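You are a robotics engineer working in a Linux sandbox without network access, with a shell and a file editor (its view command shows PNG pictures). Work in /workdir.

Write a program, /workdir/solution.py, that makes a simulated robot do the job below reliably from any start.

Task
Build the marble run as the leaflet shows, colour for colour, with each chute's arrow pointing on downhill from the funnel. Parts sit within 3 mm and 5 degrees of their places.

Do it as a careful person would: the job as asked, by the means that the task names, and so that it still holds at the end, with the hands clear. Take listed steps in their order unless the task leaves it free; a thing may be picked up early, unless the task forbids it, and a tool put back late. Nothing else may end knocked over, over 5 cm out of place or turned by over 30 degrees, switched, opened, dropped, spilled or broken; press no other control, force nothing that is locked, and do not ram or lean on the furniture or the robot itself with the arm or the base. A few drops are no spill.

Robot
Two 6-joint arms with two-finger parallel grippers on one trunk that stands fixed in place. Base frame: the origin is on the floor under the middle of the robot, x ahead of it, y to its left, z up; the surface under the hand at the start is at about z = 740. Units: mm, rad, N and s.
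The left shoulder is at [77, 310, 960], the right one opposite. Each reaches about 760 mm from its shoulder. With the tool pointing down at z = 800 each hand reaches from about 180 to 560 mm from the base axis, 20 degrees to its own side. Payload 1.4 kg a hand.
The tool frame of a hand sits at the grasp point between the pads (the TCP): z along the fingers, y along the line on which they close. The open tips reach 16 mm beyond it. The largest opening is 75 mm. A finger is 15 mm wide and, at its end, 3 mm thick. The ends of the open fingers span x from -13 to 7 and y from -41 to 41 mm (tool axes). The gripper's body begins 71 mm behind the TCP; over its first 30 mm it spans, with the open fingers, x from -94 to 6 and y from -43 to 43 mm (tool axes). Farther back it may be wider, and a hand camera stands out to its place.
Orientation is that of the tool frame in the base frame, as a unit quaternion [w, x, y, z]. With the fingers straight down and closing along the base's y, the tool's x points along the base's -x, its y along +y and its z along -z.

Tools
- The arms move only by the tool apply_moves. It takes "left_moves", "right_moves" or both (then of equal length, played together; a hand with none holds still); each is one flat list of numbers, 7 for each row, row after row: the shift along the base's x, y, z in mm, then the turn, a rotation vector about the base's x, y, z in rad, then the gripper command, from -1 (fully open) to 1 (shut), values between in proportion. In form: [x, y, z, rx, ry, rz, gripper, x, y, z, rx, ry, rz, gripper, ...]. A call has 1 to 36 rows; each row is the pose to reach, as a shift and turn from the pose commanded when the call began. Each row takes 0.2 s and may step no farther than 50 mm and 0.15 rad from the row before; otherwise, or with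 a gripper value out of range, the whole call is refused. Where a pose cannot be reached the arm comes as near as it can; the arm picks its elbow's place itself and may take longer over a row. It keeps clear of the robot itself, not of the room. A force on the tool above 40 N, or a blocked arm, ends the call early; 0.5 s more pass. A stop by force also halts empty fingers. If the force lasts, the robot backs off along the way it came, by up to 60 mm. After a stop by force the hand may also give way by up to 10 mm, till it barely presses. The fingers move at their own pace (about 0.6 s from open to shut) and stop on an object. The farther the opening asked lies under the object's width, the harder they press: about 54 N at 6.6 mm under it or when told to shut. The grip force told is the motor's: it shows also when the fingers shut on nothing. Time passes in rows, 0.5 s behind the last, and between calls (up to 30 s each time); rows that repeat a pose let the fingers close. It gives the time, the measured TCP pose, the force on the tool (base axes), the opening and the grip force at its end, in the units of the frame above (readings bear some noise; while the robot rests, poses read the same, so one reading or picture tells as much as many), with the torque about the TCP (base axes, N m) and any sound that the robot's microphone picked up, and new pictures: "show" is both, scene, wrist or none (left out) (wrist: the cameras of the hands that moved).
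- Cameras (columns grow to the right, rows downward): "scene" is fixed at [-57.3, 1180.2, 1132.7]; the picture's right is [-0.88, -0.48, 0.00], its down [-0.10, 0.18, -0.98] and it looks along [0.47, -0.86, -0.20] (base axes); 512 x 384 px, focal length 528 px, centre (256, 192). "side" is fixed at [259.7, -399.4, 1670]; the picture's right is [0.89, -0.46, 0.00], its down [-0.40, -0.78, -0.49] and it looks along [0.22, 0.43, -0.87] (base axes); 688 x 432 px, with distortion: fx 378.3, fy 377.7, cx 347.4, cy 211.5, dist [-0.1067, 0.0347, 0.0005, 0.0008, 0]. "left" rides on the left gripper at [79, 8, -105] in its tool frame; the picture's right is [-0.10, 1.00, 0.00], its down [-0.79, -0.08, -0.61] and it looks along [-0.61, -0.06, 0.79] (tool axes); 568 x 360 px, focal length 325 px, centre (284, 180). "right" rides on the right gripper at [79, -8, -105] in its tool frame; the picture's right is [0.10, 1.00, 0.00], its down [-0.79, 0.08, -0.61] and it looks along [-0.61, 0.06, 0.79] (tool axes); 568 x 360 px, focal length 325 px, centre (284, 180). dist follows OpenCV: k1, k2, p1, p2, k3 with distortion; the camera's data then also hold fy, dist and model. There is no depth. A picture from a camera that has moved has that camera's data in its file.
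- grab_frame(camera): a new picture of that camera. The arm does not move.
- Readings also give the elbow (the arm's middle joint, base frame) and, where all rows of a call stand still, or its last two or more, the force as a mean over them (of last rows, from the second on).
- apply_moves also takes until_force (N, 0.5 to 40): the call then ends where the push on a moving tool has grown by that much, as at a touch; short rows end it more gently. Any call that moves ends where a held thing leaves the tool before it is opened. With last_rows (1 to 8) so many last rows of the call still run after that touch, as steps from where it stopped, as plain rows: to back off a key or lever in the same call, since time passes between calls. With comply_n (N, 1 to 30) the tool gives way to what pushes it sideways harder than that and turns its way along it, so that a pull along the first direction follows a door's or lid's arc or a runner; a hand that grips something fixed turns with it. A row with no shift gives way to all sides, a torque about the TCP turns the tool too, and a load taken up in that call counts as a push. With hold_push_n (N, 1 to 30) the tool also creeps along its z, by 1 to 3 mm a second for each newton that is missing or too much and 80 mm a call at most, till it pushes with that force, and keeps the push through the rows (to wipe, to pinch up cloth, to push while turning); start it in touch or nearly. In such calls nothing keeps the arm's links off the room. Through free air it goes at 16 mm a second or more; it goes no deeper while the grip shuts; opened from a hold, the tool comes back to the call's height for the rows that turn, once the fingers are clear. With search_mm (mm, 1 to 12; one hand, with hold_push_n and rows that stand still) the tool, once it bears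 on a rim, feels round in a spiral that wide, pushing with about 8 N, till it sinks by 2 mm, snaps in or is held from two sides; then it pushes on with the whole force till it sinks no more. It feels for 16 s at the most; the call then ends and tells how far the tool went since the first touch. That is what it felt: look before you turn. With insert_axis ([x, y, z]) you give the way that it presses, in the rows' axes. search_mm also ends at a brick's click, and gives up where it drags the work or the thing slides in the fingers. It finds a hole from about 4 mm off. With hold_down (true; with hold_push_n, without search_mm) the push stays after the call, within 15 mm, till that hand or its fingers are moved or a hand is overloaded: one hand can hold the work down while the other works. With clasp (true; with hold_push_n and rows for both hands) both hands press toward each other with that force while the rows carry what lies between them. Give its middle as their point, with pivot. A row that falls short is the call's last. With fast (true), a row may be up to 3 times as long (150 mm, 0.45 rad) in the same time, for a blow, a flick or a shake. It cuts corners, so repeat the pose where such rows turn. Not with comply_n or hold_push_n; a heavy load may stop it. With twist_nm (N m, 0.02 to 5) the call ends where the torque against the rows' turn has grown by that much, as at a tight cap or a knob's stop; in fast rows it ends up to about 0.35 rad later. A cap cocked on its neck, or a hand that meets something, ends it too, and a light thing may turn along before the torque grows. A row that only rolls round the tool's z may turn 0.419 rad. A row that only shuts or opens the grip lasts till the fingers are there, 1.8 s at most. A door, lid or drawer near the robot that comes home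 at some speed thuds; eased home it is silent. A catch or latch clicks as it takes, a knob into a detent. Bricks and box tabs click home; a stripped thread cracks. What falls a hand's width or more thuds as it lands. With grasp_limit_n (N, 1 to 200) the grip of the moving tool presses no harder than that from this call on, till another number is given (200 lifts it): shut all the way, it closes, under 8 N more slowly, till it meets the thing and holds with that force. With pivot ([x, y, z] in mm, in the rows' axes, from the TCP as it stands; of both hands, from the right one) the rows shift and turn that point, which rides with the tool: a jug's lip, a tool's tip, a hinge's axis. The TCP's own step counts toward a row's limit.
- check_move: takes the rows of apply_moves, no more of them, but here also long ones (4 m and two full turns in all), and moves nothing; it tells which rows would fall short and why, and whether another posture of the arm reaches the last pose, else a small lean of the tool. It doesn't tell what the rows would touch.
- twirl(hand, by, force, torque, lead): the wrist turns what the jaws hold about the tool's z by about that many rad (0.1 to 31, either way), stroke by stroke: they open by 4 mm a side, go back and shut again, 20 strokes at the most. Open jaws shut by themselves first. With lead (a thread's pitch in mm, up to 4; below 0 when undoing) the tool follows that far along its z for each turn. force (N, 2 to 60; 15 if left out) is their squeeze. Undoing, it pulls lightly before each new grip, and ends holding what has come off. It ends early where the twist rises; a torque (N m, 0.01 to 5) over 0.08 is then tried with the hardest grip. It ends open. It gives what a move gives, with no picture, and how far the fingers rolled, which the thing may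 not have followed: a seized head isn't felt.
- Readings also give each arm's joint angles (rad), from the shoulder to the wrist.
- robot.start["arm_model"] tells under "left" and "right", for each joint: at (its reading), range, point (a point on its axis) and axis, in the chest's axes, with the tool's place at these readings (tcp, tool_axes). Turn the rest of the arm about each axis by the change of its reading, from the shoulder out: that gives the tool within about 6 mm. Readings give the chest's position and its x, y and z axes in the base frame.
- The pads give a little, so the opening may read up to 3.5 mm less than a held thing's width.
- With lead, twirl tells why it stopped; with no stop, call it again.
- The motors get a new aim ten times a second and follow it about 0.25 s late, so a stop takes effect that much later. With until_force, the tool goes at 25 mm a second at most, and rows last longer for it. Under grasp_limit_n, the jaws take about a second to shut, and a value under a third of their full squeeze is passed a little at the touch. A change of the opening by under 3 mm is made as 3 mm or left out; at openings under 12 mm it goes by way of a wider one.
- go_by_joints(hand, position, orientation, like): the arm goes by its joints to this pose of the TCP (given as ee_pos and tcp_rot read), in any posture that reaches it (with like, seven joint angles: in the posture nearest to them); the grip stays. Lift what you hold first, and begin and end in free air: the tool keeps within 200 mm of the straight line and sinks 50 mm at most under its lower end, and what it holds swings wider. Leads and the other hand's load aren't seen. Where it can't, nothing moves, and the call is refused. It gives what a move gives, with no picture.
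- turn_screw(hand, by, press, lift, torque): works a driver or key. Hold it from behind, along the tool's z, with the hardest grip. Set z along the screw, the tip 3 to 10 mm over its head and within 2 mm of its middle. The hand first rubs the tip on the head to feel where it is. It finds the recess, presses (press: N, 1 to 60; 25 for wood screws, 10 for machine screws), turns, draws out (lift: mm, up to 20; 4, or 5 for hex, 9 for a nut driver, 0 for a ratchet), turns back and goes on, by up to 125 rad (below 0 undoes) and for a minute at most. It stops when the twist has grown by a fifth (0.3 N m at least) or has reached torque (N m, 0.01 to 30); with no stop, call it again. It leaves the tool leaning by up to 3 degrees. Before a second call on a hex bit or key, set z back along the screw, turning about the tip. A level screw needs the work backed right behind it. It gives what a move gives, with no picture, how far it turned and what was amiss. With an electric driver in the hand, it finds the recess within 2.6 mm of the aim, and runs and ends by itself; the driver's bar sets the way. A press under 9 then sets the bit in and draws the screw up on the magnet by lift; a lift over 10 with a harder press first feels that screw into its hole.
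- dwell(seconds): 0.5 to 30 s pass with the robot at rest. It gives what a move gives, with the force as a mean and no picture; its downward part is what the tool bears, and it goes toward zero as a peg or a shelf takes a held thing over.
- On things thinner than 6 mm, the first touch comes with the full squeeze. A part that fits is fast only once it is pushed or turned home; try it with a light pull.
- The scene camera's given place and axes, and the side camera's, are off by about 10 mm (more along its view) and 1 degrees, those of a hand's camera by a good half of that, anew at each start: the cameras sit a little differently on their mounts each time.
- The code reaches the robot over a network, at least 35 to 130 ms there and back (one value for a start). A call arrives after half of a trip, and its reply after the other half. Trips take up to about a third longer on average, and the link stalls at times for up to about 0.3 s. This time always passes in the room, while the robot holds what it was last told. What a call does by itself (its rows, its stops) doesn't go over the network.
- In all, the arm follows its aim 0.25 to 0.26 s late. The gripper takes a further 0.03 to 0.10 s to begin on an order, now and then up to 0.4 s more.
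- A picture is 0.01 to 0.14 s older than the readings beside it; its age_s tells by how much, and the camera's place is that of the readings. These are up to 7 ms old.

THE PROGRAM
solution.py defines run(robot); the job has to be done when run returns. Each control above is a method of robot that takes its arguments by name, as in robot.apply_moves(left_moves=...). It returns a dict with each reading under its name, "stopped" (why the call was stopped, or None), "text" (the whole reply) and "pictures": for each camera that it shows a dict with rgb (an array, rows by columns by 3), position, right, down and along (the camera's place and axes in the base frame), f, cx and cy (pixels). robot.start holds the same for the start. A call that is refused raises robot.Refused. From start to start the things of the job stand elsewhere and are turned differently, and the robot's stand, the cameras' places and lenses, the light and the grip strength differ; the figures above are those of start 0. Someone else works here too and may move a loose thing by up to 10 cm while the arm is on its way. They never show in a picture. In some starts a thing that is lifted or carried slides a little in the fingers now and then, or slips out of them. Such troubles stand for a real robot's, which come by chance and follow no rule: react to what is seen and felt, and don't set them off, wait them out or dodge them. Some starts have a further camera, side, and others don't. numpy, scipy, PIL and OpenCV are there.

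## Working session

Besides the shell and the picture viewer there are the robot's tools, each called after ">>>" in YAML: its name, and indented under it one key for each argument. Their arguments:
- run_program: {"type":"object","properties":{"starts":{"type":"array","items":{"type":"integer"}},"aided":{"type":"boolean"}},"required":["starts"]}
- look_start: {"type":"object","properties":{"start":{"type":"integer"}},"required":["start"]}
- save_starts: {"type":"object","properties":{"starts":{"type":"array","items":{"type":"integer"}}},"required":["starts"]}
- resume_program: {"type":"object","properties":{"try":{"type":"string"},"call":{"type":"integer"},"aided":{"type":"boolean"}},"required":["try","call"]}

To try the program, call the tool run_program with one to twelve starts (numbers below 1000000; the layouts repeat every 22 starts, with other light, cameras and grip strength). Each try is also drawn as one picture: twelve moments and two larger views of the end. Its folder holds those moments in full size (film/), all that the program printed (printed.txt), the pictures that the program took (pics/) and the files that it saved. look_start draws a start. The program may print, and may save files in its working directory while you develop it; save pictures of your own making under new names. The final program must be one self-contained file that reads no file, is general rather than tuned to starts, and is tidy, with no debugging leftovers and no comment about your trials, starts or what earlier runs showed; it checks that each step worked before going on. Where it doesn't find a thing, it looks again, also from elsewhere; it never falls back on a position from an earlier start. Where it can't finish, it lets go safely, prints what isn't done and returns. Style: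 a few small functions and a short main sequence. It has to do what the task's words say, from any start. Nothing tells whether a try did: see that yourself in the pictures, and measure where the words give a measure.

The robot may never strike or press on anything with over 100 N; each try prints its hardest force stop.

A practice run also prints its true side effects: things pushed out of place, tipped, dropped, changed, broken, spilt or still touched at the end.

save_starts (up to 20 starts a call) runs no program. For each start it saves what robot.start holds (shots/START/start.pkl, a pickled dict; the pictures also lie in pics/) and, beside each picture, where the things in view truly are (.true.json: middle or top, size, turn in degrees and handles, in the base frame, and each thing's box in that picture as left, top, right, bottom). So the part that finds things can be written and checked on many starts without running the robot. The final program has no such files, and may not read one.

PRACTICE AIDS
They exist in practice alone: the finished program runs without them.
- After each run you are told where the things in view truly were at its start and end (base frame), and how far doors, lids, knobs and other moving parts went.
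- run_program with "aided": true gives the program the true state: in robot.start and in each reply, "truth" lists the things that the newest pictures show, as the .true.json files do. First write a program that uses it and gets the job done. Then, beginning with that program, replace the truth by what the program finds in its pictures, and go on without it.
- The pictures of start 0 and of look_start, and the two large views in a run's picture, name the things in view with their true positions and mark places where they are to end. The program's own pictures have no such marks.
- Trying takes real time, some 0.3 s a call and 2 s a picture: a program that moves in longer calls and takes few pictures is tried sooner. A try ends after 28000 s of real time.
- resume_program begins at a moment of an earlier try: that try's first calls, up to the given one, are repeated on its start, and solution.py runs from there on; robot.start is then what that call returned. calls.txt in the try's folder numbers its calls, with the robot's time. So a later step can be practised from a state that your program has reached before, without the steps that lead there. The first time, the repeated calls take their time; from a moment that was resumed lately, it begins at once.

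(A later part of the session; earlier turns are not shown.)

```bash
cd /workdir && cat > /tmp/mont.py <<'E'
import sys, json, glob, os
import numpy as np, cv2
d=sys.argv[1]; lo,hi=int(sys.argv[2]),int(sys.argv[3]); out=sys.argv[4]
fs=[f for f in sorted(glob.glob(d+'/pics/*.png')) if lo<=int(os.path.basename(f)[:3])<=hi]
ims=[]
for f in fs:
    im=cv2.imread(f); im=cv2.resize(im,(426,270))
    cv2.putText(im,os.path.basename(f)[:-4],(5,20),cv2.FONT_HERSHEY_SIMPLEX,0.6,(0,0,255),2)
    ims.append(im)
while len(ims)%4: ims.append(np.zeros_like(ims[0]))
cv2.imwrite(out,np.vstack([np.hstack(ims[i:i+4]) for i in range(0,len(ims),4)]))
print(len(fs))
E
python3 /tmp/mont.py runs/039_start3020 221 267 /tmp/m3020.png; cat runs/039_start3020/pics/223_right.json | head -40; ls runs/039_start3013/pics | grep png | sed -n 65,120p | tr '\n' ' '
```

```text
17
{"position": [483.4, -71.0, 836.1], "right": [0.2849, 0.9576, -0.0447], "down": [0.2356, -0.0247, 0.9715], "along": [0.9292, -0.2874, -0.2327], "f": 324.8, "cx": 284.0, "cy": 180.0, "age_s": 0.032}205_right.png 207_right.png 212_right.png 218_right.png 223_right.png 233_right.png 235_right.png 237_right.png 240_right.png 243_right.png 246_right.png 248_right.png 250_right.png 254_right.png 257_right.png 259_right.png 262_right.png 264_right.png 266_right.png 268_right.png 274_right.png 279_right.png 282_right.png 285_right.png 287_right.png 292_right.png 294_right.png 296_right.png 299_right.png 301_right.png 303_right.png 305_right.png 309_right.png 311_right.png 315_right.png 317_right.png 322_right.png 327_right.png 330_right.png 332_right.png 334_right.png 336_right.png 341_right.png 345_right.png 347_right.png 352_left.png 354_left.png 357_left.png 361_left.png 363_left.png 365_left.png 368_left.png 373_left.png 376_left.png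 378_left.png 384_right.png 
```

View /tmp/m3020.png

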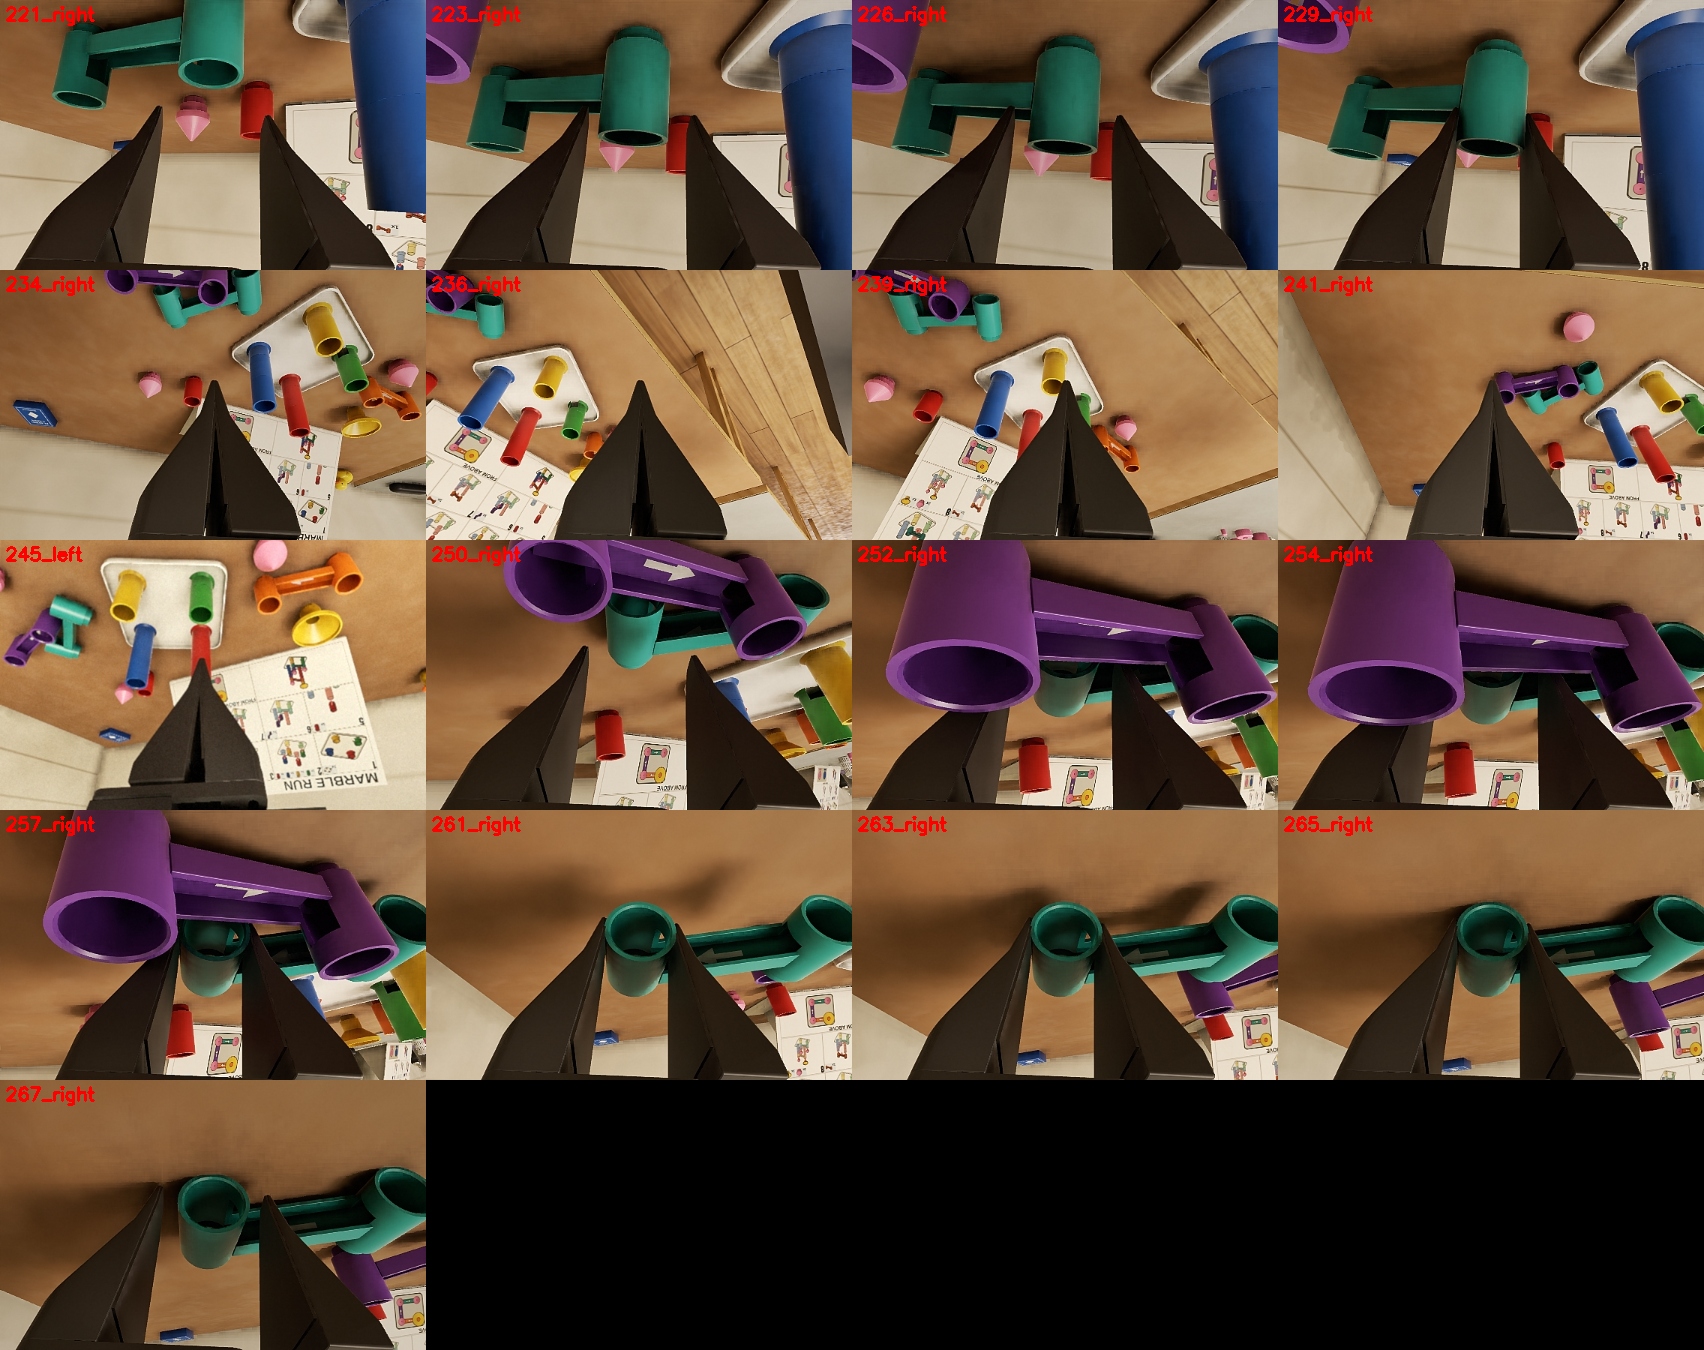

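```bash
cd /workdir && python3 /tmp/mont.py runs/039_start3013 205 274 /tmp/m3013.png; python3 /tmp/mont.py runs/039_start3020 267 317 /tmp/m3020b.png
```

```text
21
19
```

View /tmp/m3013.png

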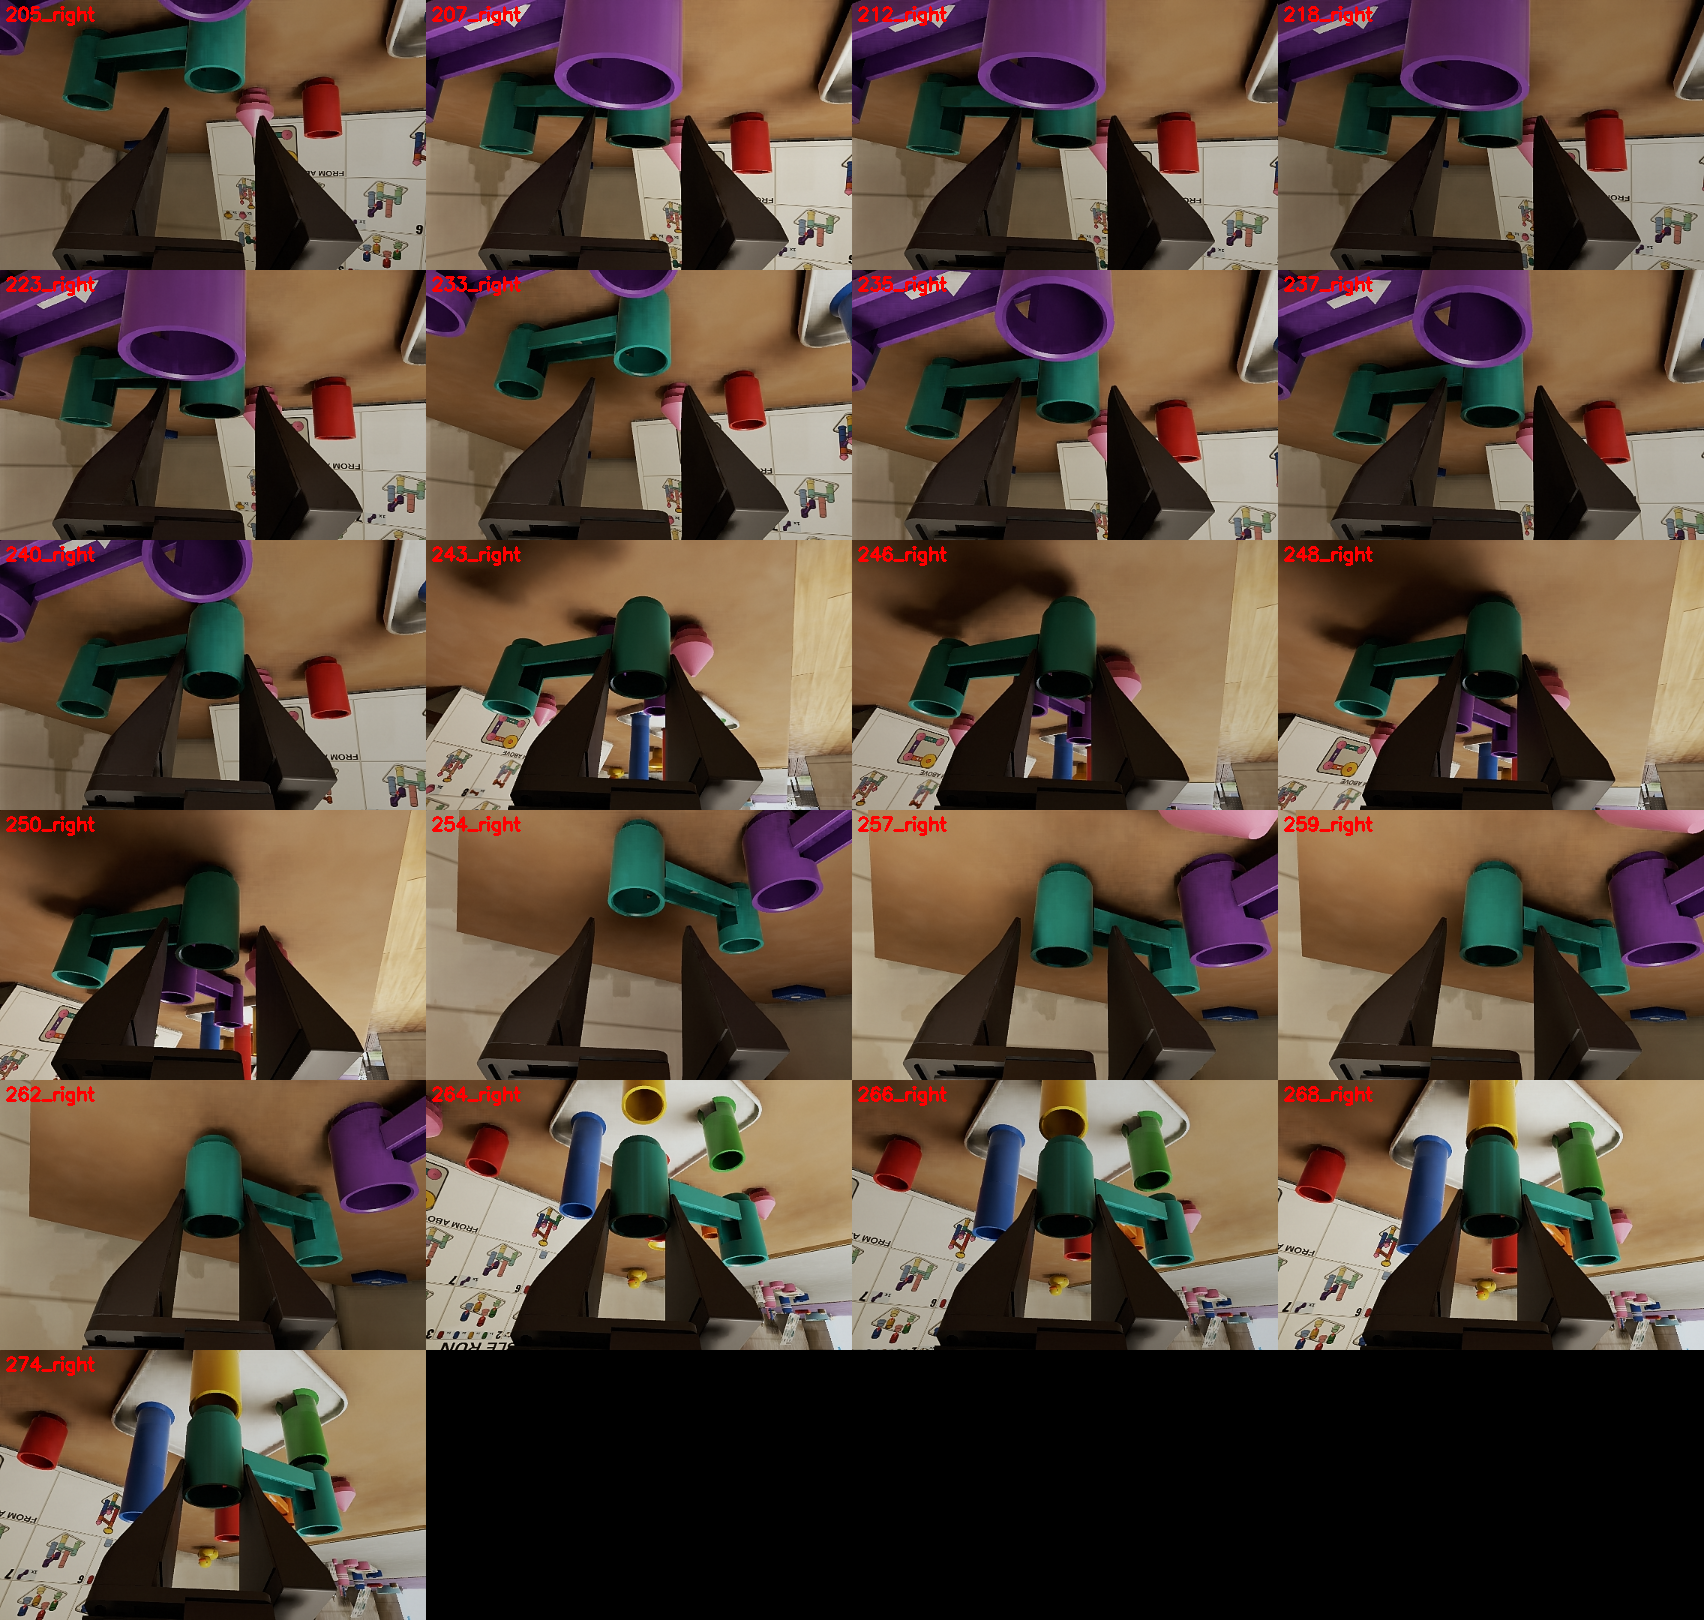

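View /tmp/m3020b.png

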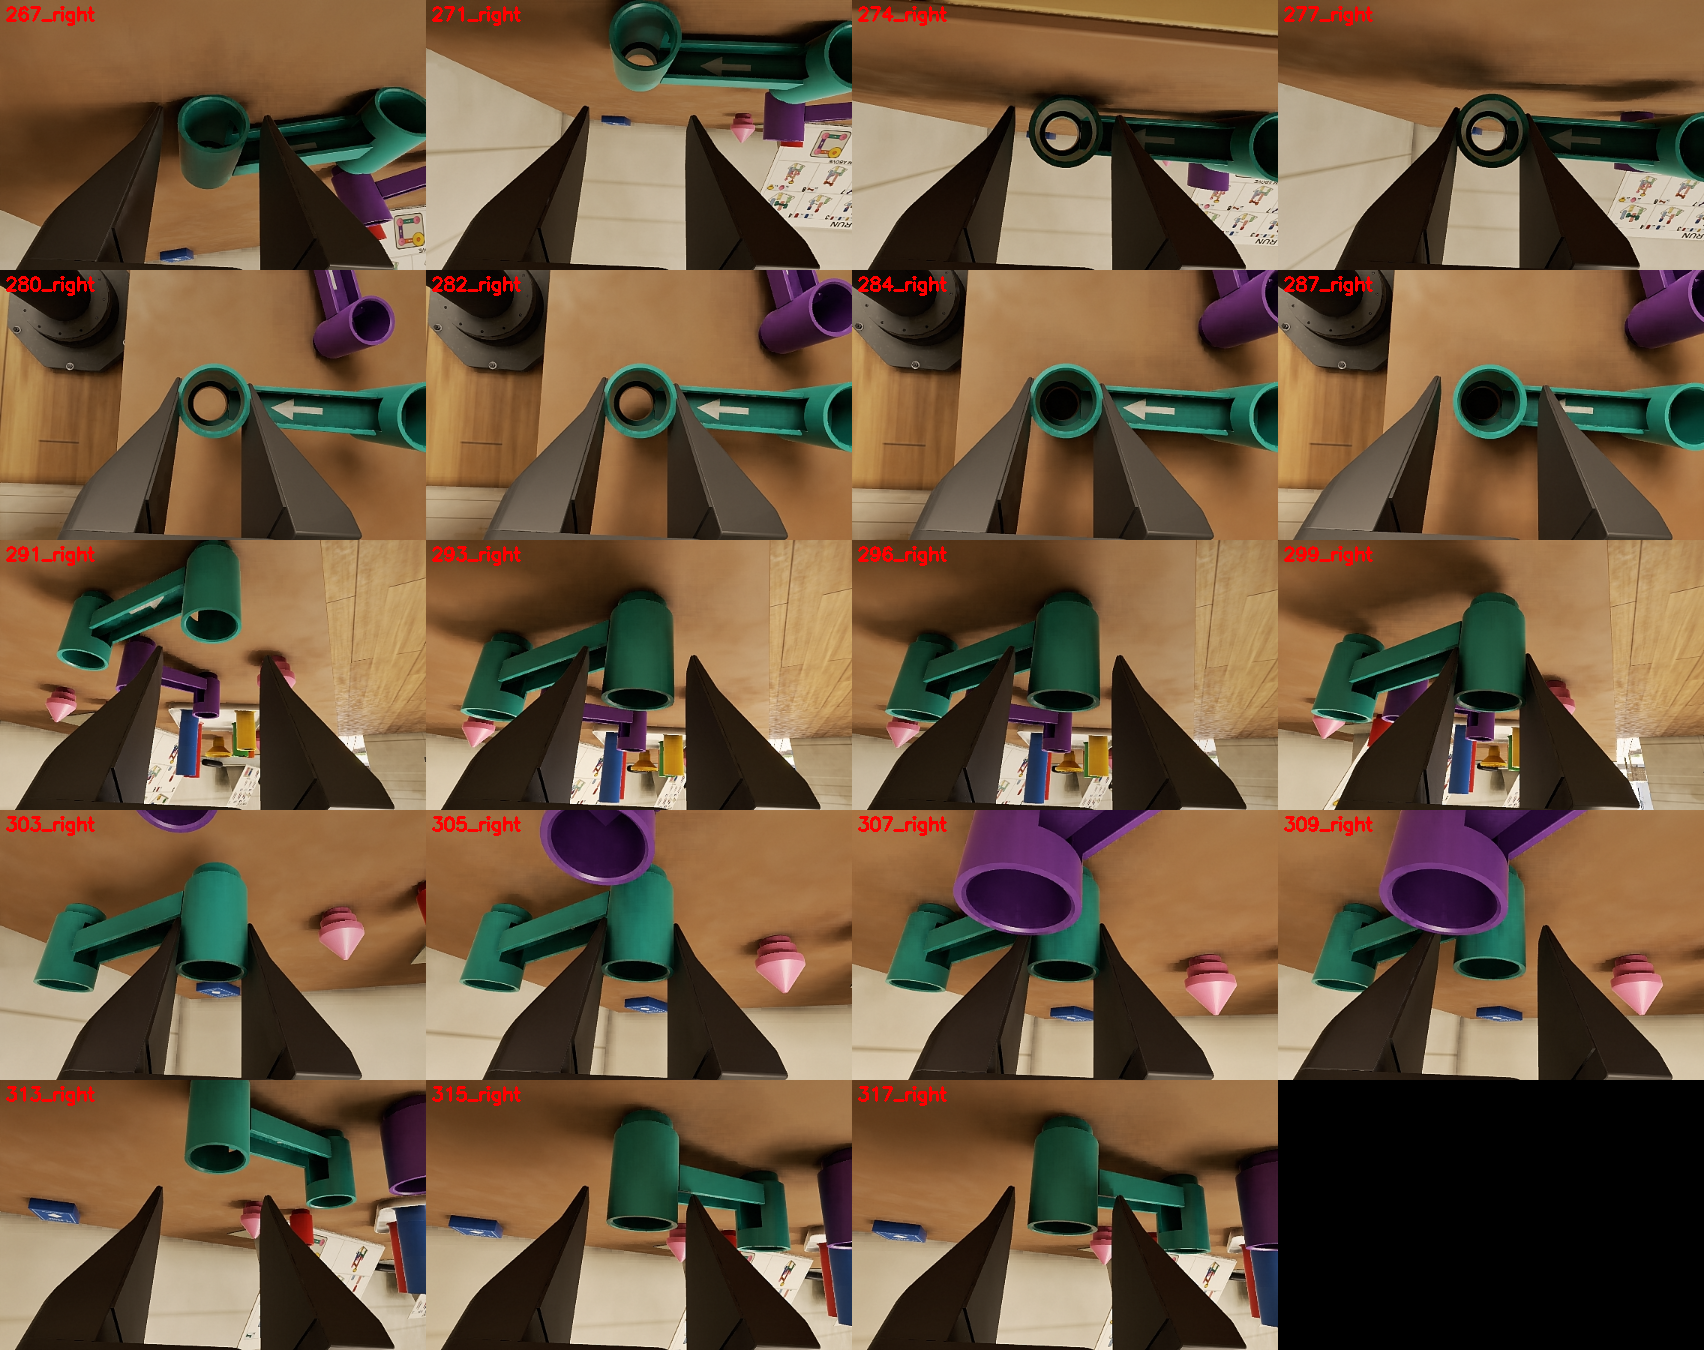

